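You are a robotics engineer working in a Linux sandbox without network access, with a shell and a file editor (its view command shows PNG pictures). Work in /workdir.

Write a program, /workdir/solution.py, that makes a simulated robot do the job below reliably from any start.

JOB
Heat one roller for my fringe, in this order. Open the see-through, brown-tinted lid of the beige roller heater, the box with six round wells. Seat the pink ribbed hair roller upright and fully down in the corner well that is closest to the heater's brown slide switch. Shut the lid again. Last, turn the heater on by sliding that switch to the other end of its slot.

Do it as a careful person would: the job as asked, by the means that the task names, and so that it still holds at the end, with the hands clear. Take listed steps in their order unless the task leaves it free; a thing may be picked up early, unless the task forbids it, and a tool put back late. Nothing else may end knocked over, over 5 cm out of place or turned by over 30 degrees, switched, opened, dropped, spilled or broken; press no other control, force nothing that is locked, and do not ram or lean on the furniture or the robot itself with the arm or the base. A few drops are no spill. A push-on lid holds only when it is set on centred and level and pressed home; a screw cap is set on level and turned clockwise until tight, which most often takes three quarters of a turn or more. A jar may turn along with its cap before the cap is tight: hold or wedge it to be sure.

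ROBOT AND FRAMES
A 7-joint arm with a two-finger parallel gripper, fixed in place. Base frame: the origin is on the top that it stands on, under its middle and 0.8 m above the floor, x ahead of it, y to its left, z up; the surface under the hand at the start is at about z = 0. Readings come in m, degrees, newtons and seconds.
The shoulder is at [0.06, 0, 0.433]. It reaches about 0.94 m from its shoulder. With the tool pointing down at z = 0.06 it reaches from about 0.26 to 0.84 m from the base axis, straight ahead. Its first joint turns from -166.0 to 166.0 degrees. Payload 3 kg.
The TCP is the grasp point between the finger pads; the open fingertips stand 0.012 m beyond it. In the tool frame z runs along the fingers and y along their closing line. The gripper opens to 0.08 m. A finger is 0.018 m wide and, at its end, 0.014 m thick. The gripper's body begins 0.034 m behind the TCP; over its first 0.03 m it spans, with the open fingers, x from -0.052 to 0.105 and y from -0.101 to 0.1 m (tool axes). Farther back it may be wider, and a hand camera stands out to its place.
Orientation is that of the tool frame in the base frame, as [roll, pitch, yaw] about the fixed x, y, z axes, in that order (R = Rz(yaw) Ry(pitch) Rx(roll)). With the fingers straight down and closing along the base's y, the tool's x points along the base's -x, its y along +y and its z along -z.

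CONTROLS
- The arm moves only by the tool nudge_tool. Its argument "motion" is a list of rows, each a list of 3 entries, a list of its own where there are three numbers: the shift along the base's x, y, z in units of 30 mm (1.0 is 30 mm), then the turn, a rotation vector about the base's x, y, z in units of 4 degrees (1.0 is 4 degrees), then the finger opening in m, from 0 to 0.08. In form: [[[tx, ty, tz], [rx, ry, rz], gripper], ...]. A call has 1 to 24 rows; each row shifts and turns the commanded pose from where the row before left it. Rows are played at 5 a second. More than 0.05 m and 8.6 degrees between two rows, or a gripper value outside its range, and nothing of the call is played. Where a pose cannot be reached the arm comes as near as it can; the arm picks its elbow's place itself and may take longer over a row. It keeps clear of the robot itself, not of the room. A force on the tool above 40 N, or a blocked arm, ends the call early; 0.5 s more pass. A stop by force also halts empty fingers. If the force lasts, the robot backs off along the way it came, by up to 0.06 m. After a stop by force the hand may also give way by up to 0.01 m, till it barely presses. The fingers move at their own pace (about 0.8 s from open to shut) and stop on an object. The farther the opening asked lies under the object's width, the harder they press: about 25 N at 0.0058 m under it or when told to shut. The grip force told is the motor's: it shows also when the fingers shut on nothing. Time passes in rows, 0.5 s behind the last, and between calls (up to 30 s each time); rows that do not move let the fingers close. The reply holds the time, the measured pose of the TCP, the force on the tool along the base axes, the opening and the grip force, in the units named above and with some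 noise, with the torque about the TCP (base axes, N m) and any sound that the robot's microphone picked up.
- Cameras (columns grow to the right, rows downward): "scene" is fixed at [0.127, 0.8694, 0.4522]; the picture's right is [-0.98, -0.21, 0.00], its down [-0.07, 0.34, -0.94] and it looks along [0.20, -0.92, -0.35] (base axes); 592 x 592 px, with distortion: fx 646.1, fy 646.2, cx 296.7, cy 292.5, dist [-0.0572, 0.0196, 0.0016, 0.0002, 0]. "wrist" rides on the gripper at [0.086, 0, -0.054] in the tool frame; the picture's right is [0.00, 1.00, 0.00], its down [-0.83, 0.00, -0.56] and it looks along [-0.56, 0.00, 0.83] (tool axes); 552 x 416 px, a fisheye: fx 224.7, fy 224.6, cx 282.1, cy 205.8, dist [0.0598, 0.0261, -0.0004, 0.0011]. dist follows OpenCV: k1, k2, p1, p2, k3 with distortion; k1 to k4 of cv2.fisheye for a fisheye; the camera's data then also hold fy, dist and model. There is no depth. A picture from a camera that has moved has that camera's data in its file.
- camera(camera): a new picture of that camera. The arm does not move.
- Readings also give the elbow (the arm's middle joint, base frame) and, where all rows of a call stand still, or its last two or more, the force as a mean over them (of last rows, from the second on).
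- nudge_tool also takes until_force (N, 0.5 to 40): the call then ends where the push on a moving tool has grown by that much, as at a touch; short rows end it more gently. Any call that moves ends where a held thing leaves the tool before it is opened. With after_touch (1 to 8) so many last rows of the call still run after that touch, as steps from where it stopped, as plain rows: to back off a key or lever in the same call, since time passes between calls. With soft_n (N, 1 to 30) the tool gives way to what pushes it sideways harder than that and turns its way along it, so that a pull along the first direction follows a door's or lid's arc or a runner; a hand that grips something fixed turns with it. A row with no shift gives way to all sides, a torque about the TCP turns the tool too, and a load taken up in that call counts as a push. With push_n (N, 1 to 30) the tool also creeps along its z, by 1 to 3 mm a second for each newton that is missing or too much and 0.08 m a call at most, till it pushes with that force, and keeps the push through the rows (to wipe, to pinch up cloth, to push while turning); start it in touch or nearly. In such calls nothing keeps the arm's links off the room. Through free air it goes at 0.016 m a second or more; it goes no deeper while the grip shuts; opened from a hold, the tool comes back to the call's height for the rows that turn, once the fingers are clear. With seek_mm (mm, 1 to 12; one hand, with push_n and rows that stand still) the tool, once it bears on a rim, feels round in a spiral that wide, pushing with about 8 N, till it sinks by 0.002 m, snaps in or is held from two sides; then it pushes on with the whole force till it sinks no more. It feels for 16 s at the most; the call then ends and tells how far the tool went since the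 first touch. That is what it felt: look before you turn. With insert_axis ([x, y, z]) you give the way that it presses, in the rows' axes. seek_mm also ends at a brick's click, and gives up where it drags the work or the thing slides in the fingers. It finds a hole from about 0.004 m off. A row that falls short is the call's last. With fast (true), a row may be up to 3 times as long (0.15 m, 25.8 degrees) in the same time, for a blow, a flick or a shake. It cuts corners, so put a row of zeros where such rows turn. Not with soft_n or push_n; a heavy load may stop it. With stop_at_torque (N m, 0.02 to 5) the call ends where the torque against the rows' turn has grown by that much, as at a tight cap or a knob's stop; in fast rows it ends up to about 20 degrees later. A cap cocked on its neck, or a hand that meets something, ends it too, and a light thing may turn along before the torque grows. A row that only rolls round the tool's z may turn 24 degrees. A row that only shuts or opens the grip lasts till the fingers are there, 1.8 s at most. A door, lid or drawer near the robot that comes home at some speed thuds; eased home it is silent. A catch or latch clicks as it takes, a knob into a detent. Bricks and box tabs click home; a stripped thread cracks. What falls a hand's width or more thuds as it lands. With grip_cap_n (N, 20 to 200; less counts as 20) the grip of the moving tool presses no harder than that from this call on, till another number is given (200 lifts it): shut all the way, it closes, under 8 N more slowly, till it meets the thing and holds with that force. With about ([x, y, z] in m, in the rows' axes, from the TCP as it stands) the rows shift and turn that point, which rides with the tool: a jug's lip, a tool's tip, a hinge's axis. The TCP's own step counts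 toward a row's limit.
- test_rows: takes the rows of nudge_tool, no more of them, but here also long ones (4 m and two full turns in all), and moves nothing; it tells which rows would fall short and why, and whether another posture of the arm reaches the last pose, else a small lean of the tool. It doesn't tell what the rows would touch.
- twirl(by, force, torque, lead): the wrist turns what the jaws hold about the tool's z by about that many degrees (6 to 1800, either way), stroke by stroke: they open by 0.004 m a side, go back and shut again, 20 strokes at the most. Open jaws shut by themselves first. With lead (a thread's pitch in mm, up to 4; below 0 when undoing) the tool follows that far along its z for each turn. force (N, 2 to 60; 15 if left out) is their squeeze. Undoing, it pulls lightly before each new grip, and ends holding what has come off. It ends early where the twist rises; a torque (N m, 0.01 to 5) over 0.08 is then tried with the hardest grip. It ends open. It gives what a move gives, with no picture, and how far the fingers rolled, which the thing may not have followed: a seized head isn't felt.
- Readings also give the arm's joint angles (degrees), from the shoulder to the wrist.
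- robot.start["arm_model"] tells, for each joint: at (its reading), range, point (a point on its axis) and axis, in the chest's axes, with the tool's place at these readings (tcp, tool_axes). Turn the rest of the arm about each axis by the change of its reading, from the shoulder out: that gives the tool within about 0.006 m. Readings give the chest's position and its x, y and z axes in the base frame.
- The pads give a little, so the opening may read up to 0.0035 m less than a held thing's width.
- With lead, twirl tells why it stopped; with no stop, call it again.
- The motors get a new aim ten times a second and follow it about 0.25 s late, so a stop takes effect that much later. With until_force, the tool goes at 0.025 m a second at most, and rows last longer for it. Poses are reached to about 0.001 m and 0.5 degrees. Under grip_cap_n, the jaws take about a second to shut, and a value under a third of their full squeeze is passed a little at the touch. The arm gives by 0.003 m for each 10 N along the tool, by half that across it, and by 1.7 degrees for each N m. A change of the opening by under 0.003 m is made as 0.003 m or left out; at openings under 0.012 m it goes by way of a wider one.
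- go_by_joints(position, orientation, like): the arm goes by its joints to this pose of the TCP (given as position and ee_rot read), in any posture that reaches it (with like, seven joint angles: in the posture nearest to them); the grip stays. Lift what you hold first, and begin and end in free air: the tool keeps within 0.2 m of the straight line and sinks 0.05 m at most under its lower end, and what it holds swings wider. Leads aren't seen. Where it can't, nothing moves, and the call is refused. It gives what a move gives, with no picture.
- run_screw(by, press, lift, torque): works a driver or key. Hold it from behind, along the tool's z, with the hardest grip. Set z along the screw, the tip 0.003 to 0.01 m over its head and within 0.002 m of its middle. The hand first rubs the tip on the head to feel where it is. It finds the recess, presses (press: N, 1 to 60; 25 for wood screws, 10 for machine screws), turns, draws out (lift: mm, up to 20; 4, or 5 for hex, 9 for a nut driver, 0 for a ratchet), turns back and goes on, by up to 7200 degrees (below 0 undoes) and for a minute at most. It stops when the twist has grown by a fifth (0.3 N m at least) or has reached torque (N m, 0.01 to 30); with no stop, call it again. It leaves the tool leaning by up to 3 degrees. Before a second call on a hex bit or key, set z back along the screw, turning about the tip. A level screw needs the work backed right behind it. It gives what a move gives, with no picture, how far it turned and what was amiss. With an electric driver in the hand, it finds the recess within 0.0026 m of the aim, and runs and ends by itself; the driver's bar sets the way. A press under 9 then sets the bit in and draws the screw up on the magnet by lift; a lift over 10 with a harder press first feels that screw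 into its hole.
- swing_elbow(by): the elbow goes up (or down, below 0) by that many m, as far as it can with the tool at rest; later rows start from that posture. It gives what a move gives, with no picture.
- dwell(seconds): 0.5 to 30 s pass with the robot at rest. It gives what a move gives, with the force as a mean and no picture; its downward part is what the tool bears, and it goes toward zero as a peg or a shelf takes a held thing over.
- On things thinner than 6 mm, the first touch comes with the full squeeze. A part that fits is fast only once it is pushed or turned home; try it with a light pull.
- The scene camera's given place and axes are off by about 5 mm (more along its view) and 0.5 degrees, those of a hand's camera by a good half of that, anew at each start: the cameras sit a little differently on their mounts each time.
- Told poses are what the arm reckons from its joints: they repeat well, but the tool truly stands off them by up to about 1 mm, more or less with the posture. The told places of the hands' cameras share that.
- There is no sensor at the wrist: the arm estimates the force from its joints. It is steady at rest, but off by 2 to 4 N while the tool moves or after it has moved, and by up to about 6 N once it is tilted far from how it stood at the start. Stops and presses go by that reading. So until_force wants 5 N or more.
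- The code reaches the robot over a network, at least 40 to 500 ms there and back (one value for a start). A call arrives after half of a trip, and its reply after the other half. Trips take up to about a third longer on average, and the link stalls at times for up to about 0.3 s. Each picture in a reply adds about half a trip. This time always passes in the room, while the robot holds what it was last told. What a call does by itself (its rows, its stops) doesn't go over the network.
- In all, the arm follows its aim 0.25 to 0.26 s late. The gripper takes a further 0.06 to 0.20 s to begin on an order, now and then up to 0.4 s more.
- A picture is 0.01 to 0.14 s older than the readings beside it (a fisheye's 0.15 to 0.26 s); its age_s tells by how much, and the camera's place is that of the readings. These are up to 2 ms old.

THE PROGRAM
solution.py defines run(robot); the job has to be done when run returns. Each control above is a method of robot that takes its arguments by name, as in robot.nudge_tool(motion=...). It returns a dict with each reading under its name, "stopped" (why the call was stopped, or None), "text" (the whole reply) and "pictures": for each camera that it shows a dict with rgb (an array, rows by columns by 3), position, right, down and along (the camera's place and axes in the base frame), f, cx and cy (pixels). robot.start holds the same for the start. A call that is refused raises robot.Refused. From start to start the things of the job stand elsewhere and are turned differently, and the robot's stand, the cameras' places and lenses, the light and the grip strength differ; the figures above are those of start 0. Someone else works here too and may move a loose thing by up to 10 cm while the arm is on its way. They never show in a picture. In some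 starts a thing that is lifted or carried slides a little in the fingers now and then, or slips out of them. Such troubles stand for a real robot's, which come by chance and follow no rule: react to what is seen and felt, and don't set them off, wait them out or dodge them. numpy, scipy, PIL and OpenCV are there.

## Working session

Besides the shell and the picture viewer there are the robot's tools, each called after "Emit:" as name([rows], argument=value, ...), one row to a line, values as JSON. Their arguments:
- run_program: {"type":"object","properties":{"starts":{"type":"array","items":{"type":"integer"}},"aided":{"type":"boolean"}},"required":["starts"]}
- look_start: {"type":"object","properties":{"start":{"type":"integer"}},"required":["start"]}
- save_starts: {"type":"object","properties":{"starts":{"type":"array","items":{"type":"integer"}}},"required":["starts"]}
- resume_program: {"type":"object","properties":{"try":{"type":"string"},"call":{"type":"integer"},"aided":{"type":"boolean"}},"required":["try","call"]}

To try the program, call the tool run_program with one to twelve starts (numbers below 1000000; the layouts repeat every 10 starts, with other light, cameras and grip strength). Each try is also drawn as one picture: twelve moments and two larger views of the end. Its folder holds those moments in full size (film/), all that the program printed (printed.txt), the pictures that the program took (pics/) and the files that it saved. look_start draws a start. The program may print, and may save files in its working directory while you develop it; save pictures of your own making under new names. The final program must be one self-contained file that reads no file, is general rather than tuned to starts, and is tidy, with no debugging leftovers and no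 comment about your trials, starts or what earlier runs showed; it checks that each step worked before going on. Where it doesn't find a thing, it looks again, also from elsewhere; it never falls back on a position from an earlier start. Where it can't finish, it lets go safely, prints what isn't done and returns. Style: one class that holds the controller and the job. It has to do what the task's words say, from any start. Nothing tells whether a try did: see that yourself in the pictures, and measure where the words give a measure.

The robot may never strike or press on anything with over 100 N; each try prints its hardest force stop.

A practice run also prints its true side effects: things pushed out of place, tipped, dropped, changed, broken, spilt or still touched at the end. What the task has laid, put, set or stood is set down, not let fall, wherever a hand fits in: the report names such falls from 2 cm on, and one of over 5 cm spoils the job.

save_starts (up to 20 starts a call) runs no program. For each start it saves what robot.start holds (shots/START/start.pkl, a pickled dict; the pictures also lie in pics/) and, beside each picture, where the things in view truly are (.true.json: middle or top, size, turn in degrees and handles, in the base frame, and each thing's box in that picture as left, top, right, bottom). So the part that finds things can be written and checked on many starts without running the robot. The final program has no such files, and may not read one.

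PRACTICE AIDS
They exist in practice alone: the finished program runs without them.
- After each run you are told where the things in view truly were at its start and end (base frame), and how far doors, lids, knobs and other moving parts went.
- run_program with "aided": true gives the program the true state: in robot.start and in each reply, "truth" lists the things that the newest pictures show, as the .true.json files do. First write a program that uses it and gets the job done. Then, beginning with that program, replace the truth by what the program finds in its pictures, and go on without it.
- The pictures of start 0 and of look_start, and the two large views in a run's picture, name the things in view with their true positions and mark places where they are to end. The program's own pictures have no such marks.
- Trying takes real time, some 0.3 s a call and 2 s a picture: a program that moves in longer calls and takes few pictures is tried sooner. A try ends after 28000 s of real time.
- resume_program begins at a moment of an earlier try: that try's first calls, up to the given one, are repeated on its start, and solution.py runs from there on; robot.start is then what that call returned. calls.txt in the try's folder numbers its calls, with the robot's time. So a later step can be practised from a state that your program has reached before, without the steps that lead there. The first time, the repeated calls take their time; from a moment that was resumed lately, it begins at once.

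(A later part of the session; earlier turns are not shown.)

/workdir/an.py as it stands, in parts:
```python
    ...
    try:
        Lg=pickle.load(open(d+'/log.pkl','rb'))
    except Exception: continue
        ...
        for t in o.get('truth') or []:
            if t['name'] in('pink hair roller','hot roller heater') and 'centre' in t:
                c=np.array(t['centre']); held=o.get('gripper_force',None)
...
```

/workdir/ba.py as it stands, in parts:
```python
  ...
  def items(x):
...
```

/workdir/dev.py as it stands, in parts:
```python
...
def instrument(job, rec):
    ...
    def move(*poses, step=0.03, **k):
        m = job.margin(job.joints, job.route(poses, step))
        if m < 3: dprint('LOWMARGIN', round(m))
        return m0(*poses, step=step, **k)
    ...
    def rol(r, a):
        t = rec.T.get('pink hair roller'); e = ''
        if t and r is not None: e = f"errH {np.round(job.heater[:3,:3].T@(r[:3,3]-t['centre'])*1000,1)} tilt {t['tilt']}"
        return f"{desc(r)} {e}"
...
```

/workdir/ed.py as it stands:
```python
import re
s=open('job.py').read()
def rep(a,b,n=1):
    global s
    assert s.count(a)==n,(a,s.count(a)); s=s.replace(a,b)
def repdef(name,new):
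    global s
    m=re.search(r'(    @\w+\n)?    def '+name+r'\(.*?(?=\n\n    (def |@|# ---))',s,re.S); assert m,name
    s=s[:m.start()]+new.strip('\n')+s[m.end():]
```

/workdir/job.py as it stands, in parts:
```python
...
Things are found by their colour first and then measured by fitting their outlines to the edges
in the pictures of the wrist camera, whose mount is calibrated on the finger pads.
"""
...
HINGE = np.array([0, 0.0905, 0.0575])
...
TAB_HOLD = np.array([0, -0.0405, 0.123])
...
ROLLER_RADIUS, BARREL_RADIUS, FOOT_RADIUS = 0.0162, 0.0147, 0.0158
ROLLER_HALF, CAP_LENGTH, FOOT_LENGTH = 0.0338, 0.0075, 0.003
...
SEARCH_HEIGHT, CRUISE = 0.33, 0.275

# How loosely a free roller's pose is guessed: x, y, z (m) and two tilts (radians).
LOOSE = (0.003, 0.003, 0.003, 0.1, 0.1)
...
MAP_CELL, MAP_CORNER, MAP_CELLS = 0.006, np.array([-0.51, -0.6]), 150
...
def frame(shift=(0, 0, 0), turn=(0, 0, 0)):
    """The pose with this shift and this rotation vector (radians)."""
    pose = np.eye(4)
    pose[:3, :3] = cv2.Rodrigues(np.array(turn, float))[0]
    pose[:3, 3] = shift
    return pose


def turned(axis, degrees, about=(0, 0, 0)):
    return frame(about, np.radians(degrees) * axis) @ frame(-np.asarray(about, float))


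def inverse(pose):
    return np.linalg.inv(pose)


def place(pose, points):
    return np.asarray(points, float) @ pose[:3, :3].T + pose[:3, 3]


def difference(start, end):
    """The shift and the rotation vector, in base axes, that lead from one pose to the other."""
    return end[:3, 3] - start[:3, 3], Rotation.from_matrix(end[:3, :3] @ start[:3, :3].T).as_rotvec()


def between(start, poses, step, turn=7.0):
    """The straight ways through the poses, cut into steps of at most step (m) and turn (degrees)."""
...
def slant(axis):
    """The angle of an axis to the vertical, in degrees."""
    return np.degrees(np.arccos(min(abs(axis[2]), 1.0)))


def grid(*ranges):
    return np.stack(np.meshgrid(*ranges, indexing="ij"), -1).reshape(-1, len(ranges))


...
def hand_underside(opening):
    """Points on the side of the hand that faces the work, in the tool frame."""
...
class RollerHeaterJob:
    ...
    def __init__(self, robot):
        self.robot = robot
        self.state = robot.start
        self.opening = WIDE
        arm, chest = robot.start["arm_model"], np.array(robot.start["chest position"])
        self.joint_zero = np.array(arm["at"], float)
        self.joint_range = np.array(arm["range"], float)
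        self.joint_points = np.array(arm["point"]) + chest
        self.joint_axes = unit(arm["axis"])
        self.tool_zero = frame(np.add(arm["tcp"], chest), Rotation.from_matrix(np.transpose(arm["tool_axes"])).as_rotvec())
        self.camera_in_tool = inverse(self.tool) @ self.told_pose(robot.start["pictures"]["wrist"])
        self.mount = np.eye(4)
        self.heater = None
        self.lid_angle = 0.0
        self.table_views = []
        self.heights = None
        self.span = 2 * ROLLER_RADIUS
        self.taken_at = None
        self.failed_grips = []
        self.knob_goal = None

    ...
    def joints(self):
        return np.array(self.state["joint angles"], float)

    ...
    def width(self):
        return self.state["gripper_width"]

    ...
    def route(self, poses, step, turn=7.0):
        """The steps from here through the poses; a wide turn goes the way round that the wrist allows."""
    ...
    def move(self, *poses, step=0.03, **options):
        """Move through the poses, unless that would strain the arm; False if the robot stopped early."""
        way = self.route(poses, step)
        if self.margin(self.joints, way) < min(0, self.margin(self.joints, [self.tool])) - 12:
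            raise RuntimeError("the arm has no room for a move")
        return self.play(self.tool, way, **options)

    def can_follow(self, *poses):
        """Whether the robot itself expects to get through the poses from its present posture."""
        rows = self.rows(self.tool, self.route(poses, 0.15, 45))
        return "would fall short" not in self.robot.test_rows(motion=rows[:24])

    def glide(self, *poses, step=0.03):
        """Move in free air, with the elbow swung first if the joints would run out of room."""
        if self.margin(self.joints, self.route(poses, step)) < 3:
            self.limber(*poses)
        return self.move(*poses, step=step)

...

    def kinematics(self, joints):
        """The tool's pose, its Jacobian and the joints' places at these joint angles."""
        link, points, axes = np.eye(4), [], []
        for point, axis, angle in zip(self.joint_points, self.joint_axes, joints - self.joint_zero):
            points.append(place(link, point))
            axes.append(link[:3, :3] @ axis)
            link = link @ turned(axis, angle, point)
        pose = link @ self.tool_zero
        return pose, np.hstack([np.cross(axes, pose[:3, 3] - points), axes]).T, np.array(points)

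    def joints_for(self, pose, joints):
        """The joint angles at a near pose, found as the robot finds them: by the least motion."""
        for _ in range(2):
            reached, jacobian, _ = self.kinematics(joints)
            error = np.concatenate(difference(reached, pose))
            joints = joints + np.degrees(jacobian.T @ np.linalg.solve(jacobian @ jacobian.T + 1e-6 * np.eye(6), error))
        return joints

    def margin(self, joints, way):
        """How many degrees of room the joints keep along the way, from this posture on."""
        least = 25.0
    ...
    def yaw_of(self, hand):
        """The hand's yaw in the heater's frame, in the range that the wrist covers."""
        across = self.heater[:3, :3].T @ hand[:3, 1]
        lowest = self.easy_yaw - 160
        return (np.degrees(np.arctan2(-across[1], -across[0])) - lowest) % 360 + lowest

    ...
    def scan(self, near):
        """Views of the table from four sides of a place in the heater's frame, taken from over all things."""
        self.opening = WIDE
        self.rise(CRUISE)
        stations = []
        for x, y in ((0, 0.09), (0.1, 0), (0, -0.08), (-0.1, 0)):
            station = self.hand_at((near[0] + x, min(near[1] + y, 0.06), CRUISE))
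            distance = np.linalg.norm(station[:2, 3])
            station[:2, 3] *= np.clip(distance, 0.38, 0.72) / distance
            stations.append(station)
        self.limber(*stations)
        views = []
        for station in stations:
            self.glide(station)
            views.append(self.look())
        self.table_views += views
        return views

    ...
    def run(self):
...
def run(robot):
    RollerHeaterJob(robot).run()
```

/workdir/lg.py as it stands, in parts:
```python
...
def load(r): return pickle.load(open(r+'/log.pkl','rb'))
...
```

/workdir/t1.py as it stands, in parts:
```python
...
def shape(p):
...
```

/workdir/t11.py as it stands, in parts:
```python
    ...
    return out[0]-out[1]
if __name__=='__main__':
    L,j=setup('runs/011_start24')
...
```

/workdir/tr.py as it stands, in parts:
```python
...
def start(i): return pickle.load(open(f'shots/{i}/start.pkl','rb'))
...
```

View /workdir/v/el.png

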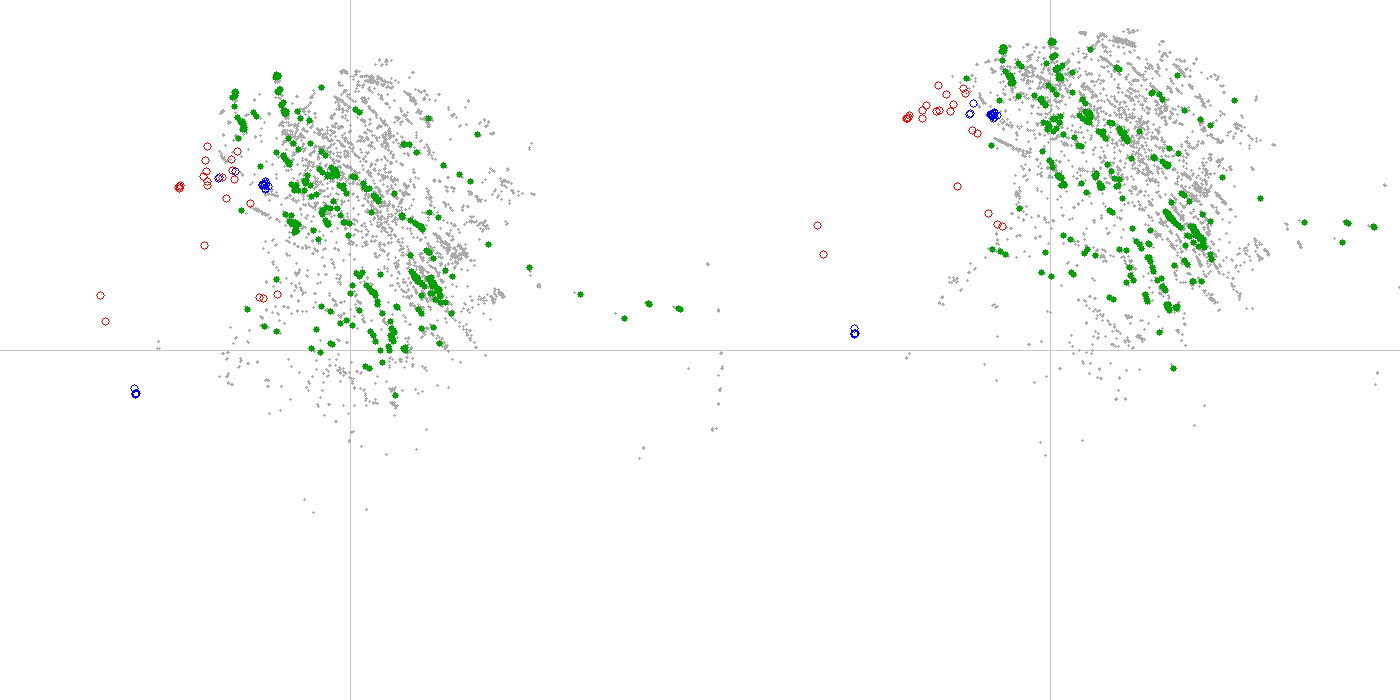

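```bash
cd /workdir && cat > p3.py <<'E'
exec(open('ed.py').read())
rep("""# How loosely a free""","""# The robot does not let its elbow be sent farther back than this x (m).
ELBOW_BACK = -0.04

# How loosely a free""")
rep("""        self.tool_zero = frame(""","""        self.twists = [np.pad(np.cross(axis, [X, Y, Z, -point]).T, ((0, 1), (0, 0)))
                       for axis, point in zip(self.joint_axes, self.joint_points)]
        self.tool_zero = frame(""")
repdef('kinematics','''
    def kinematics(self, joints):
        """The tool's pose, its Jacobian and the elbow's place in a posture, or in each of several."""
        link, points, axes = np.tile(np.eye(4), (*joints.shape[:-1], 1, 1)), [], []
        for index, angle in enumerate(np.radians(joints - self.joint_zero).T[..., None, None]):
            twist = self.twists[index]
            points.append(link[..., :3, :3] @ self.joint_points[index] + link[..., :3, 3])
            axes.append(link[..., :3, :3] @ self.joint_axes[index])
            link = link @ (np.eye(4) + np.sin(angle) * twist + (1 - np.cos(angle)) * (twist @ twist))
        pose = link @ self.tool_zero
        columns = np.concatenate([np.cross(axes, pose[..., :3, 3] - points), axes], -1)
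        return pose, np.moveaxis(columns, 0, -1), points[3]
''')
repdef('joints_for','''
    def joints_for(self, pose, joints):
        """The joint angles at a near pose, found as the robot finds them: by the least motion."""
        for _ in range(2):
            reached, jacobian, _ = self.kinematics(joints)
            spin = np.cross(reached[..., :3, :3], pose[:3, :3], axis=-2).sum(-1) / 2
            error = np.concatenate([pose[:3, 3] - reached[..., :3, 3], spin], -1)
            joints = joints + np.degrees(np.linalg.pinv(jacobian, 1e-3) @ error[..., None])[..., 0]
        return joints
''')
repdef('margin','''
    def foresee(self, joints, way):
        """How many degrees of room the joints keep along the way from a posture, and the posture at its end."""
        least = 25.0
        for pose in way:
            before, joints = joints, self.joints_for(pose, joints)
            room = np.minimum(joints - self.joint_range[:, 0], self.joint_range[:, 1] - joints)
            room[..., 3] *= 2
            least = np.minimum(least, np.minimum(room, 45 - np.abs(joints - before)).min(-1))
            if self.heater is not None:
                elbow = place(inverse(self.heater), self.kinematics(joints)[2])
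                least = np.minimum(least, 200 * np.minimum(HINGE[1] - elbow[..., 1], elbow[..., 2] - 0.45))
        return least, joints

    def margin(self, way):
        return self.foresee(self.joints, way)[0]

    def ease(self, joints, way):
        """The room along the way, less a little for ending with the upper arm rolled far round."""
        room, last = self.foresee(joints, way)
        return room - np.maximum(np.abs(last[..., 2]) - 60, 0) / 5
''')
repdef('swing','''
    def swing(self, sense):
        """The postures that the elbow passes as it swings one way while the tool stands still."""
        joints, postures = self.joints, []
        pose, jacobian, elbow = self.kinematics(joints)
        heading = np.linalg.svd(jacobian)[2][-1] * sense
        for _ in range(50):
            free = np.linalg.svd(jacobian)[2][-1]
            heading = free * np.sign(free @ heading)
            joints, limit = self.joints_for(pose, joints + 8 * heading), min(ELBOW_BACK, elbow[0])
            _, jacobian, elbow = self.kinematics(joints)
            if np.any(joints < self.joint_range[:, 0]) or np.any(joints > self.joint_range[:, 1]) or elbow[0] < limit:
                break
            if elbow[0] > ELBOW_BACK:
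                postures.append(joints)
        return postures
''')
repdef('limber','''
    def limber(self, *poses, least=-np.inf):
        """In free air: swing the elbow to where the arm follows the coming poses with most ease.

        Where no swing gives the least room that is asked for, the arm stays and the answer is False.
        """
        way = self.route(poses, 0.02, 6)
        best, chain = self.ease(self.joints, way) + 3, []
        for postures in map(self.swing, (1, -1) if best <= 18 else ()):
            if postures:
                worth = self.ease(np.array(postures), way) - 0.1 * np.arange(len(postures))
                if worth.max() > best:
                    best, chain = worth.max(), postures[:np.argmax(worth) + 1]
        if self.foresee(chain[-1] if chain else self.joints, way)[0] < least:
            return False
        pose = self.tool
        angles = Rotation.from_matrix(pose[:3, :3]).as_euler("xyz", degrees=True)
        for posture, following in zip(chain, chain[1:] + [None]):
            if following is not None:
                midway = self.kinematics((self.joints + following) / 2)[0]
                if np.linalg.norm(difference(pose, midway)[0]) < 0.008:
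                    continue
            try:
                self.state = self.robot.go_by_joints(position=pose[:3, 3].tolist(), orientation=angles.tolist(),
                                                     like=posture.tolist())
            except self.robot.Refused:
                break
        return self.margin(way) >= least - 3
''')
rep("if self.margin(self.joints, way) < min(0, self.margin(self.joints, [self.tool])) - 12:","if self.margin(way) < min(0, self.margin([self.tool])) - 12:")
rep("if self.margin(self.joints, self.route(poses, step)) < 3:","if self.margin(self.route(poses, step)) < 3:")
rep("min(near[1] + y, 0.06), CRUISE))","min(near[1] + y, 0.06), CRUISE), yaw=self.easy_yaw / 2)")
rep("""        self.limber(*stations)
        views = []
        for station in stations:
            self.glide(station)
""","""        views = []
        for index, station in enumerate(stations):
            self.limber(*stations[index:])
            self.glide(station)
""")
open('job.py','w').write(s)
E
python p3.py && sed -i 's/job.margin(job.joints, job.route(poses, step))/job.margin(job.route(poses, step))/' dev.py && cat > sim.py <<'E'
"""offline kinematic simulator: python sim.py FIRST LAST [v]"""
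import sys,glob,pickle,os,re,time
os.environ['OMP_NUM_THREADS']=os.environ['OPENBLAS_NUM_THREADS']='1'
from job import *
np.set_printoptions(precision=3,suppress=True,linewidth=200)
if not os.path.exists('starts.pkl'):
    S={}
    for d in sorted(glob.glob('runs/0*')):
        try: L=pickle.load(open(d+'/log.pkl','rb'))
        except Exception: continue
        tr=[{t['name']:t for t in l[2].get('truth') or []} for l in L if isinstance(l[2],dict)]
        h=[t['hot roller heater'] for t in tr if 'hot roller heater' in t]; r=[t['pink hair roller'] for t in tr if 'pink hair roller' in t]
        if h and r and 'arm_model' in L[0][2] and 'pictures' in L[0][2] and 'wrist' in L[0][2]['pictures']:
            st=dict(L[0][2]); st['pictures']={k:{a:b for a,b in p.items() if a!='rgb'} for k,p in st['pictures'].items()}
            S[int(d.split('start')[1])]=(st,h[0]['centre'],r[0]['centre'])
    pickle.dump(S,open('starts.pkl','wb'))
S=pickle.load(open('starts.pkl','rb'))
def true_heights():
    c=grid(MAP_CORNER[0]+np.arange(MAP_CELLS)*MAP_CELL,MAP_CORNER[1]+np.arange(MAP_CELLS)*MAP_CELL); h=np.zeros(len(c))
    for x,y,r,z in ((-.225,-.089,.02,.233),(-.195,-.177,.038,.055),(.15,-.13,.045,.012),(.1,-.18,.015,.012),(.08,-.21,.015,.012),(.29,.153,.04,.2),(-.42,-.02,.08,.1)): h[np.hypot(c[:,0]-x,c[:,1]-y)<r]=z
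    x,y=np.abs(c[:,0]),c[:,1]
    h[(x<.105)&(y>-.0875)]=.056; h[np.hypot(c[:,0]-.054,y+.067)<.009]=.065; h[(x<.105)&(y>.086)]=.2; h[y>.245]=.5
    return np.float32(h).reshape(MAP_CELLS,MAP_CELLS)
TH=true_heights()
def th(p): return cv2.remap(TH,np.float32((p[None,:,1::-1]-MAP_CORNER[::-1])/MAP_CELL),None,cv2.INTER_NEAREST)[0]
class Fake:
    class Refused(Exception): pass
    def __init__(s,seed,verbose):
        s.rng=np.random.default_rng(seed); s.key=sorted(S)[seed%len(S)]; s.start,h,r=S[s.key]; s.v=verbose
        s.H=frame((*h[:2],0))@turned(Z,-135); s.roller=frame((*r[:2],ROLLER_HALF)); s.held=None
        s.q=np.array(s.start['joint angles'],float); s.w=0.08; s.lid=0; s.knob=0; s.pinch=None; s.ev=[]; s.n=0; s.room=99; s.drops=s.rng.choice([0,1,1,1,2]); s.until=s.rng.uniform(0.02,0.36); s.picks=0; s.swings=0
    def reply(s,stopped=None,**k):
        p=s.pose; s.n+=1
        if s.v: print(s.n,place(inverse(s.H),p[:3,3]),round(s.j.yaw_of(p)) if s.j.heater is not None else '',round(slant(p[:3,2])),round(s.w,3),np.round(s.q).astype(int),stopped or '',k or '')
        return {'position':p[:3,3],'ee_rot':Rotation.from_matrix(p[:3,:3]).as_euler('xyz',degrees=True),'joint angles':s.q.copy(),'gripper_width':s.w,'force':np.zeros(3),'stopped':stopped,**k}
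    def ik(s,pose,q):
        r=s.j.joint_range; q2=s.j.joints_for(pose,s.j.joints_for(pose,q))
        return q2,min((q2-r[:,0]).min(),(r[:,1]-q2).min())
    def steps(s,motion):
        p=s.pose
        for t,r,g in motion:
            n=frame(turn=np.radians(4*np.array(r)))@p; n[:3,3]=p[:3,3]+0.03*np.array(t)
            yield between(p,[n],0.03,7),g; p=n
    def test_rows(s,motion):
        q=s.q
        for way,_ in s.steps(motion):
            for p in way:
                q,m=s.ik(p,q)
                if m<0: return {'would fall short':1}
        return {}
    def fall(s):
        c=place(inverse(s.H),s.roller[:3,3]); s.held=None; s.w=0
        for _ in range(1000):
            xy=c[:2]+s.rng.normal(0,0.06,2); yaw=s.rng.uniform(0,360); up=s.rng.random()<0.15
            R=frame((*xy,0))@turned(Z,yaw)@turned(X,0 if up else -90); pts=place(R,grid((-.016,0,.016),(-.016,0,.016),(-.034,-.017,0,.017,.034))); h=th(pts)
            if h.max()==0 or (h.min()>0.05 and h.max()<0.06 and xy[1]<0.03 and not up): break
        s.roller=s.H@frame((0,0,h.max()+(ROLLER_HALF if up else ROLLER_RADIUS)))@R; s.ev.append(f'fall({xy[0]:.2f},{xy[1]:.2f},{h.max():.2f},{"up" if up else round(yaw)})')
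        if s.v: print(s.ev[-1])
    def jaws(s,g):
        if g==0 and s.w>0 and s.held is None and s.pinch is None:
            rel=inverse(s.pose)@s.roller; t=place(inverse(s.H),s.pose[:3,3])
            if np.linalg.norm(t-place(turned(X,-s.lid,HINGE),TAB_HOLD))<0.012: s.pinch='tab'; s.w=0.04
            elif np.linalg.norm(rel[:3,3])<0.03: s.held=rel; s.w=2*ROLLER_HALF if abs(rel[1,2])>0.9 else 2*ROLLER_RADIUS; s.picks+=1; s.ev.append(f'pick{round(slant(rel[:3,2]))}{"e" if s.w>.05 else ""}@{round(s.j.yaw_of(s.pose))}')
            elif np.linalg.norm(t[:2]-(0.054+s.knob,-0.067))<0.01: s.pinch='knob'; s.w=0.0115
            else: s.w=0
        elif g>0:
            if s.held is not None:
                c=place(inverse(s.H),s.roller[:3,3]); low=c[2]-(ROLLER_HALF if slant(s.roller[:3,2])<45 else ROLLER_RADIUS)-(0.03 if np.hypot(c[0]-.0616,c[1]+.0127)<.005 else th(c[None])[0])
                if low>0.01: s.ev.append(f'!DROPPED{low:.2f}')
            if s.pinch=='tab': s.lid=100 if s.pose[2,3]>0.16 else 0
            if s.pinch=='knob': s.knob=0.018
            s.held=s.pinch=None; s.w=g
    def nudge_tool(s,motion,until_force=None,**k):
        for way,g in list(s.steps(motion)):
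            s.jaws(g); p=way[-1]; q,m=s.ik(p,s.q); s.room=min(s.room,m)
            if m<0: s.ev.append(f'!LIMIT{s.n}'); return s.reply(short=1)
            pts=place(inverse(s.H)@p,hand_underside(s.w)); dip=(th(pts)-pts[:,2]).max()
            if dip>0.003 and s.lid>50 and s.pinch is None and p[2,3]<s.pose[2,3]+1e-4 and not (p[2,3]>0.16 and pts[:,1].max()>0.08):
                s.ev.append('touch' if until_force else f'!HIT{s.n}')
                if until_force: return s.reply('touch')
            d=np.linalg.norm(p[:3,3]-s.pose[:3,3]); s.q,s.pose=q,p
            if s.held is not None:
                s.roller=p@s.held; s.until-=d
                if s.until<0 and s.drops: s.drops-=1; s.until=s.rng.uniform(0.02,0.6); s.fall(); return s.reply('left')
        return s.reply()
    def go_by_joints(s,position,orientation,like):
        q=np.array(like)
        if s.j.kinematics(q)[2][0]<-0.05: s.ev.append('refused'); raise s.Refused('no')
        s.q=s.ik(s.pose,q)[0]; s.swings+=1; return s.reply(like=1)
class Sim(RollerHeaterJob):
    def look(s,camera='wrist'): return SimpleNamespace()
    def calibrate_on_pads(s,v): pass
    def spot_lid(s,v): return [s.robot.H[:3,3]+(*s.robot.rng.normal(0,0.02,2),0)]
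    def match_ledge(s,v,spot): return s.robot.H
    def fit_heater(s,v,guess,calibrate=False): s.heater=s.robot.H; return True
    def measure_lid(s,v): return s.robot.lid
    def measure_knob(s,v): return s.robot.knob
    def locate_roller(s,v,near): return s.robot.roller.copy()
    def fit_roller(s,v,guess,spread): return s.robot.roller.copy(),0.9
    def roller_in_hand(s,v,e): return s.robot.held
    def mask_out(s,*a): pass
    def pixels(s,*a): pass
    def map_heights(s,r): s.heights=cv2.dilate(TH,np.ones((3,3)))
def one(seed,v=False):
    import io,contextlib
    r=Fake(seed,v); j=Sim(r); r.j=j; r.pose=j.tool; t=time.time(); out=io.StringIO()
    with contextlib.redirect_stdout(sys.stdout if v else out): j.run()
    txt=out.getvalue(); ev=[e for i,e in enumerate(r.ev) if i==0 or e[:4]!=r.ev[i-1][:4] or e[0]=='p']
    bad=not txt.startswith('Done') or any(e[0]=='!' for e in ev)
    return bad,f"{seed} start{r.key} calls {r.n} swings {r.swings} room {r.room:.0f} {' '.join(ev[:14])} {'' if txt.startswith('Done') else txt[:100].replace(chr(10),' ')+('...OK' if 'Done:' in txt else '...FAIL')} {time.time()-t:.0f}s",r.room,r.picks
if __name__=='__main__':
    a,b=int(sys.argv[1]),int(sys.argv[2])
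    if len(sys.argv)>3 and sys.argv[3]=='v': print(one(a,True)[1]); sys.exit()
    from multiprocessing import Pool
    res=Pool(2).map(one,range(a,b),1)
    for bad,l,*_ in res:
        if bad or len(sys.argv)>3: print('BAD' if bad else '   ',l)
    print('bad',sum(r[0] for r in res),'of',len(res),'room pct',np.percentile([r[2] for r in res],[0,10,50]),'picks',np.bincount([r[3] for r in res]))
E
time python sim.py 0 16 all
```

```text
BAD 0 start0 calls 662 swings 72 room -4 pick0@0 fall(-0.14,-0.21,0.00,1) !LIMIT40 pick90@1 pick45@30 fall(-0.11,-0.20,0.00,311) pick45@-49 pick0@0 pick0@0 pick0@0 pick0@0 pick0@0 pick0@0 pick0@0 Trouble: the roller could not be seated. Trouble: the roller could not be seated. Trouble: the rolle...FAIL 20s
BAD 1 start1 calls 672 swings 69 room 6 pick0@0 fall(0.08,-0.01,0.06,194) pick90@14 pick45@30 pick0@0 pick0@0 pick0@0 pick0@0 pick0@0 pick0@0 pick0@0 pick0@0 pick0@0 pick0@0 Trouble: the roller could not be seated. Trouble: the roller could not be seated. Trouble: the rolle...FAIL 21s
    2 start2 calls 132 swings 9 room 8 pick0@0 fall(0.05,-0.16,0.00,20) pick90@20 pick45@30 fall(-0.00,-0.26,0.00,156) pick45@156  5s
    3 start3 calls 111 swings 9 room 8 pick0@45 fall(-0.11,-0.30,0.00,58) pick45@58 fall(-0.09,-0.31,0.00,155) pick45@155  3s
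BAD 4 start4 calls 628 swings 34 room 6 pick0@0 fall(-0.10,-0.24,0.00,63) pick90@63 pick45@30 pick0@0 pick0@0 pick0@0 pick0@0 pick0@0 pick0@0 pick0@0 pick0@0 pick0@0 pick0@0 Trouble: the roller could not be seated. Trouble: the roller could not be seated. Trouble: the rolle...FAIL 19s
    5 start5 calls 142 swings 12 room 5 pick0@0 fall(-0.02,-0.19,0.00,up) pick0@0 pick0@0 pick0@0  3s
    6 start6 calls 143 swings 9 room 6 pick0@0 fall(0.01,-0.16,0.00,75) touch pick90@75 pick45@30 pick0@0  5s
    7 start7 calls 148 swings 20 room 7 pick0@0 fall(-0.03,-0.22,0.00,356) pick45@-4 fall(-0.10,-0.13,0.00,13) pick90@13 pick45@30  5s
BAD 8 start8 calls 134 swings 24 room 3 pick0@0 pick0@0 fall(0.15,0.03,0.00,93) pick90@-87 pick90@-87 pick90@-87 Trouble: the arm has no room for a move. Trouble: the arm has no room for a move. Trouble: the arm h...FAIL 9s
    9 start9 calls 172 swings 25 room 7 pick0@0 fall(-0.07,-0.17,0.00,up) pick0@0 pick0@0 pick0@0 pick0@0  4s
    10 start10 calls 111 swings 8 room 7 pick0@0 fall(-0.07,-0.13,0.00,303) pick90@123 pick45@30  4s
BAD 11 start11 calls 661 swings 58 room 6 pick0@0 pick0@0 pick0@0 pick0@0 pick0@0 pick0@0 pick0@0 pick0@0 pick0@0 pick0@0 pick0@0 pick0@0 pick0@0 pick0@0 Trouble: the roller could not be seated. Trouble: the roller could not be seated. Trouble: the rolle...FAIL 20s
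    12 start12 calls 84 swings 11 room 6 pick0@0  1s
BAD 13 start13 calls 138 swings 13 room -0 pick0@45 fall(0.06,0.02,0.06,199) !LIMIT45 pick90@19 fall(-0.01,-0.05,0.06,334) pick90@154 pick45@30  6s
    14 start14 calls 123 swings 4 room 6 pick0@0 pick0@0 pick0@0  3s
BAD 15 start15 calls 155 swings 14 room 8 pick0@0 fall(0.04,-0.18,0.00,304) touch !HIT59 pick90@124 pick45@30 fall(-0.05,-0.23,0.00,140) pick90@140 pick45@30  6s
bad 7 of 16 room pct [-3.573  1.642  6.441] picks [0 1 0 3 5 3 0 0 0 0 0 0 0 0 0 0 0 0 0 0 0 0 0 0 0 0 0 4]
real	1m8.570s
user	2m14.160s
sys	0m0.467s
```

```bash
cd /workdir && python - <<'E'
s=open('sim.py').read()
s=s.replace("                if low>0.01: s.ev.append(f'!DROPPED{low:.2f}')\n","                if low>0.01: s.ev.append(f'!DROPPED{low:.2f}')\n                s.roller=frame(-low*Z)@s.roller\n")
open('sim.py','w').write(s)
E
python sim.py 0 0 v | sed -n '18,46p'; python sim.py 13 0 v | sed -n '36,50p'; time python sim.py 0 120
```

```text
18 [-0.     0.149  0.194] 0 28 0.04 [ 88  37 -59 149  35   7  46]  
19 [0.    0.166 0.185] 0 35 0.04 [ 87  44 -57 148  37   1  49]  
20 [0.    0.177 0.178] 0 41 0.04 [ 87  50 -55 147  38  -2  51]  
21 [0.    0.177 0.178] 0 41 0.062 [ 87  50 -55 147  38  -2  51]  
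22 [0.    0.163 0.215] 0 41 0.062 [ 97  49 -64 150  38   4  51]  
23 [0.    0.163 0.225] 0 41 0.062 [ 99  49 -67 150  37   5  51]  
24 [0.    0.06  0.255] 0 0 0.062 [119  19 -93 150  34  36  42]  
25 [0.    0.06  0.275] 0 0 0.08 [ 126   22 -101  150   34   40   42]  
26 [0.    0.06  0.275] 0 0 0.08 [ 135   13 -111  151   21   36   51]  {'like': 1}
27 [-0.1   -0.1    0.275] 35 0 0.08 [112  11 -67 139  17  38  41]  
28 [ 0.    -0.19   0.275] 35 0 0.08 [113 -18 -60 155 -26  37  85]  
29 [-0.1   -0.27   0.275] 35 0 0.08 [126  18 -63 133  24  41  56]  
30 [-0.2   -0.19   0.275] 35 0 0.08 [103  31 -54 116  33  50  41]  
31 [-0.093 -0.193  0.1  ] 0 0 0.06 [100  41 -37 131  60  27  58]  
32 [-0.093 -0.193  0.045] 0 0 0.06 [ 94  48 -30 126  67  24  53]  
33 [-0.093 -0.193  0.045] 0 0 0.032 [ 94  48 -30 126  67  24  53]  
34 [-0.093 -0.193  0.06 ] 0 0 0.032 [ 96  46 -32 128  65  25  54]  
35 [-0.093 -0.193  0.131] 0 0 0.032 [104  36 -42 134  55  29  62]  
fall(-0.14,-0.21,0.00,1)
36 [-0.061 -0.177  0.131] 0 0 0 [104  33 -42 139  57  26  58] left 
37 [-0.061 -0.177  0.275] 0 0 0.08 [147  12 -92 145  20  37  84]  
38 [-0.061 -0.177  0.275] 0 0 0.08 [145  32 -89 143  46  47  66]  {'like': 1}
39 [-0.061 -0.087  0.275] 35 0 0.08 [136  21 -91 145  33  41  28]  
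40 [-0.061 -0.087  0.275] 35 0 0.08 [134  44 -91 142  57  56  12]  {'like': 1}
41 [ 0.019 -0.159  0.275] 35 0 0.08 [ 161   49 -102  155   61   58   19]  {'short': 1}
42 [-0.061 -0.257  0.275] 35 0 0.08 [151  49 -88 137  60  60  32]  
43 [-0.061 -0.257  0.275] 35 0 0.08 [149  25 -84 140  38  44  46]  {'like': 1}
44 [-0.061 -0.257  0.275] 35 0 0.08 [145  13 -80 142  22  38  57]  {'like': 1}
45 [-0.161 -0.177  0.275] 35 0 0.08 [111  26 -60 125  32  46  40]  
36 [-0.03  -0.16   0.131] 0 0 0.032 [113  32 -44 143  61  25  60]  
fall(0.06,0.02,0.06,199)
37 [ 0.041 -0.045  0.131] 0 0 0 [103  25 -44 156  71  18  36] left 
38 [ 0.041 -0.045  0.15 ] 0 0 0 [108  20 -50 159  62  17  43]  
39 [ 0.06  -0.035  0.17 ] 0 0 0 [118  13 -65 164  49  15  51]  
40 [-0.01  -0.035  0.17 ] 0 0 0 [108  22 -56 152  51  24  50]  
41 [-0.01  -0.035  0.275] 0 0 0.08 [ 158   21 -112  154   32   39   63]  
42 [-0.01  -0.035  0.275] 0 0 0.08 [ 150   31 -103  153   46   45   54]  {'like': 1}
43 [0.041 0.045 0.275] 38 0 0.08 [ 155   27 -120  160   37   40    9]  
44 [0.041 0.045 0.275] 38 0 0.08 [ 146   36 -110  159   49   47    0]  {'like': 1}
45 [ 0.057 -0.029  0.275] 38 0 0.08 [ 161   44 -111  163   55   52    8]  
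46 [ 0.057 -0.029  0.275] 38 0 0.08 [ 161   44 -111  163   55   52    8]  {'short': 1}
47 [-0.059 -0.045  0.275] 38 0 0.08 [137  35 -91 144  49  49  15]  
48 [0.062 0.018 0.131] 19 0 0.06 [103  29 -53 157  79  24   1]  
49 [0.062 0.018 0.076] 19 0 0.06 [ 95  41 -42 150  96  26 -10]  
BAD 0 start0 calls 138 swings 15 room -4 pick0@0 fall(-0.14,-0.21,0.00,1) !LIMIT40 pick90@1 pick45@30 fall(-0.11,-0.20,0.00,311) pick45@-49  5s
BAD 13 start13 calls 138 swings 13 room -0 pick0@45 fall(0.06,0.02,0.06,199) !LIMIT45 pick90@19 fall(-0.01,-0.05,0.06,334) pick90@154 pick45@30  6s
BAD 15 start15 calls 155 swings 14 room 8 pick0@0 fall(0.04,-0.18,0.00,304) touch !HIT59 pick90@124 pick45@30 fall(-0.05,-0.23,0.00,140) pick90@140 pick45@30  6s
BAD 18 start18 calls 82 swings 14 room 3 pick0@0 fall(0.23,-0.07,0.00,265) Trouble: the roller is out of the hand's reach. Trouble: the roller is out of the hand's reach. Trou...FAIL 7s
BAD 31 start1 calls 66 swings 7 room -1 pick0@0 fall(-0.15,-0.04,0.00,354) pick90e@264 !HIT52 !LIMIT63 Trouble: the arm has no room for a move. The hand could not be drawn clear: the arm has no room for ...FAIL 4s
BAD 33 start3 calls 108 swings 16 room 4 pick0@45 fall(0.05,-0.13,0.00,196) touch !HIT49 pick45@196 !HIT50  5s
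BAD 40 start10 calls 79 swings 8 room -2 pick0@0 fall(-0.00,-0.12,0.00,76) pick90e@-14 !LIMIT61 Trouble: the arm does not reach a pose that it needs. The hand could not be drawn clear: the arm doe...FAIL 3s
BAD 43 start13 calls 95 swings 8 room 9 pick0@45 fall(-0.06,-0.19,0.00,95) touch !HIT45 pick45@95 !HIT46  5s
BAD 45 start15 calls 148 swings 18 room -2 pick0@0 fall(-0.10,-0.18,0.00,214) pick45@214 fall(0.02,-0.11,0.00,261) !LIMIT63 pick90e@-9 pick45@30 Trouble: the arm has no room for a move. Done: the roller is in its well, the lid is shut and the he...OK 6s
BAD 51 start21 calls 108 swings 16 room -1 pick0@0 fall(-0.11,-0.20,0.00,264) !LIMIT40 pick45@264  5s
BAD 55 start25 calls 115 swings 20 room -2 pick0@0 fall(-0.01,-0.20,0.00,133) pick45@133 fall(0.02,0.01,0.06,111) pick90e@21 !LIMIT92 Trouble: the arm does not reach a pose that it needs. The hand could not be drawn clear: the arm doe...FAIL 9s
BAD 59 start29 calls 352 swings 65 room 1 pick0@0 fall(0.15,0.00,0.00,282) !HIT54 touch !HIT72 touch !HIT83 touch !HIT101 touch !HIT112 touch !HIT144 touch Trouble: the roller could not be seated. Trouble: the roller could not be seated. Trouble: the rolle...FAIL 40s
BAD 63 start3 calls 88 swings 19 room -2 pick0@45 fall(0.21,0.04,0.00,176) !LIMIT47 Trouble: the roller is out of the hand's reach. Trouble: the roller is out of the hand's reach. Trou...FAIL 5s
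BAD 66 start6 calls 116 swings 20 room -0 pick0@0 fall(-0.04,0.00,0.06,166) pick45@166 !LIMIT95  4s
BAD 68 start8 calls 96 swings 22 room 5 pick0@0 fall(0.14,0.02,0.00,331) Trouble: the roller is out of the hand's reach. Trouble: the roller is out of the hand's reach. Trou...FAIL 7s
BAD 71 start11 calls 119 swings 10 room 6 pick0@0 fall(0.07,-0.16,0.00,147) touch !HIT53 pick45@147 fall(0.00,-0.14,0.00,187) pick45@187  6s
BAD 72 start12 calls 109 swings 16 room 7 pick0@0 fall(-0.02,-0.20,0.00,125) pick45@125 Trouble: the arm has no room for a move. Done: the roller is in its well, the lid is shut and the he...OK 3s
BAD 82 start22 calls 327 swings 26 room 6 pick0@0 fall(0.02,-0.12,0.00,110) touch Trouble: the roller could not be seated. Trouble: the roller could not be seated. Trouble: the rolle...FAIL 23s
BAD 90 start0 calls 319 swings 51 room 6 pick0@0 fall(0.02,0.03,0.06,309) !HIT49 touch !HIT58 touch !HIT68 touch !HIT77 touch !HIT91 touch !HIT105 touch Trouble: the roller could not be seated. Trouble: the roller could not be seated. Trouble: the rolle...FAIL 17s
BAD 96 start6 calls 83 swings 11 room -1 pick0@0 fall(0.18,0.06,0.00,20) pick90e@-70 !HIT62 fall(-0.01,-0.19,0.00,94) !LIMIT65 Trouble: the arm does not reach a pose that it needs. The hand could not be drawn clear: the arm doe...FAIL 4s
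BAD 99 start9 calls 104 swings 15 room 5 pick0@0 fall(-0.09,-0.16,0.00,216) pick45@216 fall(0.18,0.03,0.00,213) Trouble: the roller is out of the hand's reach. Trouble: the roller is out of the hand's reach. Trou...FAIL 8s
BAD 101 start11 calls 110 swings 19 room -1 pick0@0 fall(-0.01,-0.05,0.06,131) pick45@131 !LIMIT89  3s
BAD 102 start12 calls 85 swings 17 room 5 pick0@0 fall(0.16,0.05,0.00,124) Trouble: the roller is out of the hand's reach. Trouble: the roller is out of the hand's reach. Trou...FAIL 7s
BAD 115 start25 calls 77 swings 7 room -2 pick0@0 fall(-0.13,-0.19,0.00,148) pick90e@58 !LIMIT54 Trouble: the arm does not reach a pose that it needs. The hand could not be drawn clear: the arm doe...FAIL 3s
BAD 116 start26 calls 340 swings 70 room 1 pick0@0 fall(0.14,0.02,0.00,197) !HIT63 touch !HIT71 touch !HIT82 touch !HIT93 touch !HIT104 touch !HIT112 touch Trouble: the roller could not be seated. Trouble: the roller could not be seated. Trouble: the rolle...FAIL 41s
bad 25 of 120 room pct [-3.573  0.792  6.886] picks [ 0 39 36 31 10  4]
real	4m53.757s
user	9m12.265s
sys	0m0.139s
```

```bash
cd /workdir && grep -c "left the tool" runs/01[0-4]*/trace.txt | grep -v ":0"; (python sim.py 40 0 v | sed -n '54,63p' > o1.txt; python sim.py 72 0 v | grep -B12 -m1 Trouble > o2.txt ; python sim.py 66 0 v | sed -n '88,99p' > o5.txt) & python sim.py 45 0 v | grep -B9 -m1 Trouble > o3.txt; python sim.py 115 0 v | sed -n '48,57p' > o4.txt; wait; tail -n 20 o1.txt o2.txt o3.txt o4.txt o5.txt | sed -E 's/ +/ /g'
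```

```text
runs/012_start27/trace.txt:2
==> o1.txt <==
53 [-0.003 -0.118 0.02 ] -14 0 0.068 [112 62 -46 137 101 40 41] 
54 [-0.003 -0.118 0.035] -14 0 0.068 [114 60 -48 138 99 40 42] 
55 [-0.003 -0.118 0.11 ] -14 0 0.068 [122 50 -59 146 87 41 48] 
56 [-0.06 -0.24 0.11] -14 0 0.068 [127 53 -57 134 78 43 69] 
57 [-0.06 -0.24 0.11] -60 0 0.068 [129 55 -58 134 80 45 115] 
58 [-0.06 -0.24 0.029] -60 0 0.068 [122 64 -48 127 91 42 110] 
59 [-0.06 -0.24 0.017] -60 0 0.068 [121 66 -47 125 92 42 110] 
60 [-0.06 -0.24 0.017] -60 0 0.08 [121 66 -47 125 92 42 110] 
61 [-0.06 -0.24 0.062] -60 0 0.08 [125 60 -52 130 87 43 112] 
62 [-0.06 -0.24 0.142] -60 0 0.08 [133 52 -63 136 76 46 117] {'short': 1}

==> o2.txt <==
30 [-0.1 -0.27 0.275] 38 0 0.08 [131 23 -63 129 30 44 54] 
31 [-0.2 -0.19 0.275] 38 0 0.08 [109 34 -55 114 36 51 41] 
32 [-0.049 -0.164 0.1 ] 0 0 0.06 [104 37 -36 138 63 23 58] 
33 [-0.049 -0.164 0.045] 0 0 0.06 [ 98 45 -28 132 73 20 51] 
34 [-0.049 -0.164 0.045] 0 0 0.032 [ 98 45 -28 132 73 20 51] 
35 [-0.049 -0.164 0.06 ] 0 0 0.032 [ 99 43 -30 133 70 21 53] 
fall(-0.02,-0.20,0.00,125)
36 [-0.049 -0.164 0.078] 0 0 0 [101 40 -32 135 67 22 55] left 
37 [-0.049 -0.164 0.275] 0 0 0.08 [155 11 -95 146 18 36 90] 
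38 [-0.049 -0.164 0.275] 0 0 0.08 [152 26 -91 144 40 43 75] {'like': 1}
39 [-0.049 -0.074 0.275] 38 0 0.08 [ 149 15 -100 148 25 37 36] 
40 [-0.049 -0.074 0.275] 38 0 0.08 [143 35 -93 145 50 49 18] {'like': 1}
Trouble: the arm has no room for a move.

==> o3.txt <==
57 [-0.03 -0.147 0.141] 214 0 0.032 [ 45 19 9 149 -13 12 -103] 
58 [-0.03 -0.147 0.141] 214 0 0.032 [ 66 19 -7 149 11 12 -120] {'like': 1}
59 [-0.03 -0.147 0.141] 54 0 0.032 [102 25 -36 146 48 19 14] 
60 [-0.03 -0.147 0.141] 0 0 0.032 [112 29 -45 145 57 24 61] 
61 [-0.03 -0.147 0.14 ] 0 45 0.032 [142 63 -61 136 28 43 103] 
fall(0.02,-0.11,0.00,261)
62 [ 0.021 -0.072 0.14 ] 0 45 0 [143 59 -60 150 31 31 98] left 
63 [ 0.021 -0.072 0.275] 0 45 0.08 [163 57 -88 155 21 46 92] 
64 [ 0.021 -0.032 0.275] 17 25 0.08 [ 164 37 -104 163 22 31 64] {'short': 1}
Trouble: the arm has no room for a move.

==> o4.txt <==
47 [-0.134 -0.188 0.02 ] 58 0 0.08 [ 89 53 -24 116 56 23 8] 
48 [-0.134 -0.188 0.02 ] 58 0 0.068 [ 89 53 -24 116 56 23 8] 
49 [-0.134 -0.188 0.035] 58 0 0.068 [ 90 51 -25 118 55 24 9] 
50 [-0.134 -0.188 0.11 ] 58 0 0.068 [ 96 41 -33 124 48 29 14] 
51 [-0.134 -0.188 0.11 ] 58 0 0.068 [108 48 -44 122 61 36 7] {'like': 1}
52 [-0.134 -0.188 0.11 ] 58 0 0.068 [117 57 -55 121 72 46 2] {'like': 1}
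53 [-0.134 -0.188 0.11 ] 58 0 0.068 [120 61 -58 121 76 50 1] {'like': 1}
54 [-0.06 -0.24 0.11] 58 0 0.068 [133 56 -58 131 79 46 5] 
55 [-0.06 -0.24 0.11] -53 0 0.068 [137 61 -62 130 83 51 114] {'short': 1}
56 [-0.06 -0.24 0.029] -60 0 0.068 [130 69 -52 124 92 48 118] 

==> o5.txt <==
87 [0. 0.18 0.182] 0 42 0.04 [-94 -48 115 149 -16 -4 96] 
88 [0. 0.165 0.192] 0 35 0.04 [-96 -38 115 150 -19 0 92] 
89 [0. 0.147 0.199] 0 28 0.04 [-99 -27 117 151 -20 6 88] 
90 [0. 0.121 0.205] 0 18 0.04 [-108 -15 126 151 -17 12 81] 
91 [0. 0.093 0.206] 0 13 0.04 [-110 -11 130 153 -13 15 79] 
92 [0. 0.066 0.201] 0 9 0.04 [-113 -10 136 154 -6 16 74] 
93 [0. 0.039 0.192] 0 4 0.04 [-117 -10 144 154 5 17 68] 
94 [0. 0.015 0.177] 0 0 0.04 [-122 -11 153 154 18 17 59] 
95 [ 0. -0.008 0.157] 0 0 0.04 [-122 -14 158 154 24 14 58] 
96 [ 0. -0.024 0.139] 0 0 0.04 [-124 -18 163 153 29 11 56] {'short': 1}
97 [ 0. -0.026 0.135] 0 0 0.04 [-125 -19 164 153 30 10 56] {'short': 1}
98 [ 0. -0.026 0.135] 0 0 0.04 [-125 -19 164 153 30 10 56] {'short': 1}Exception ignored on flushing sys.stdout:
BrokenPipeError: [Errno 32] Broken pipe
```

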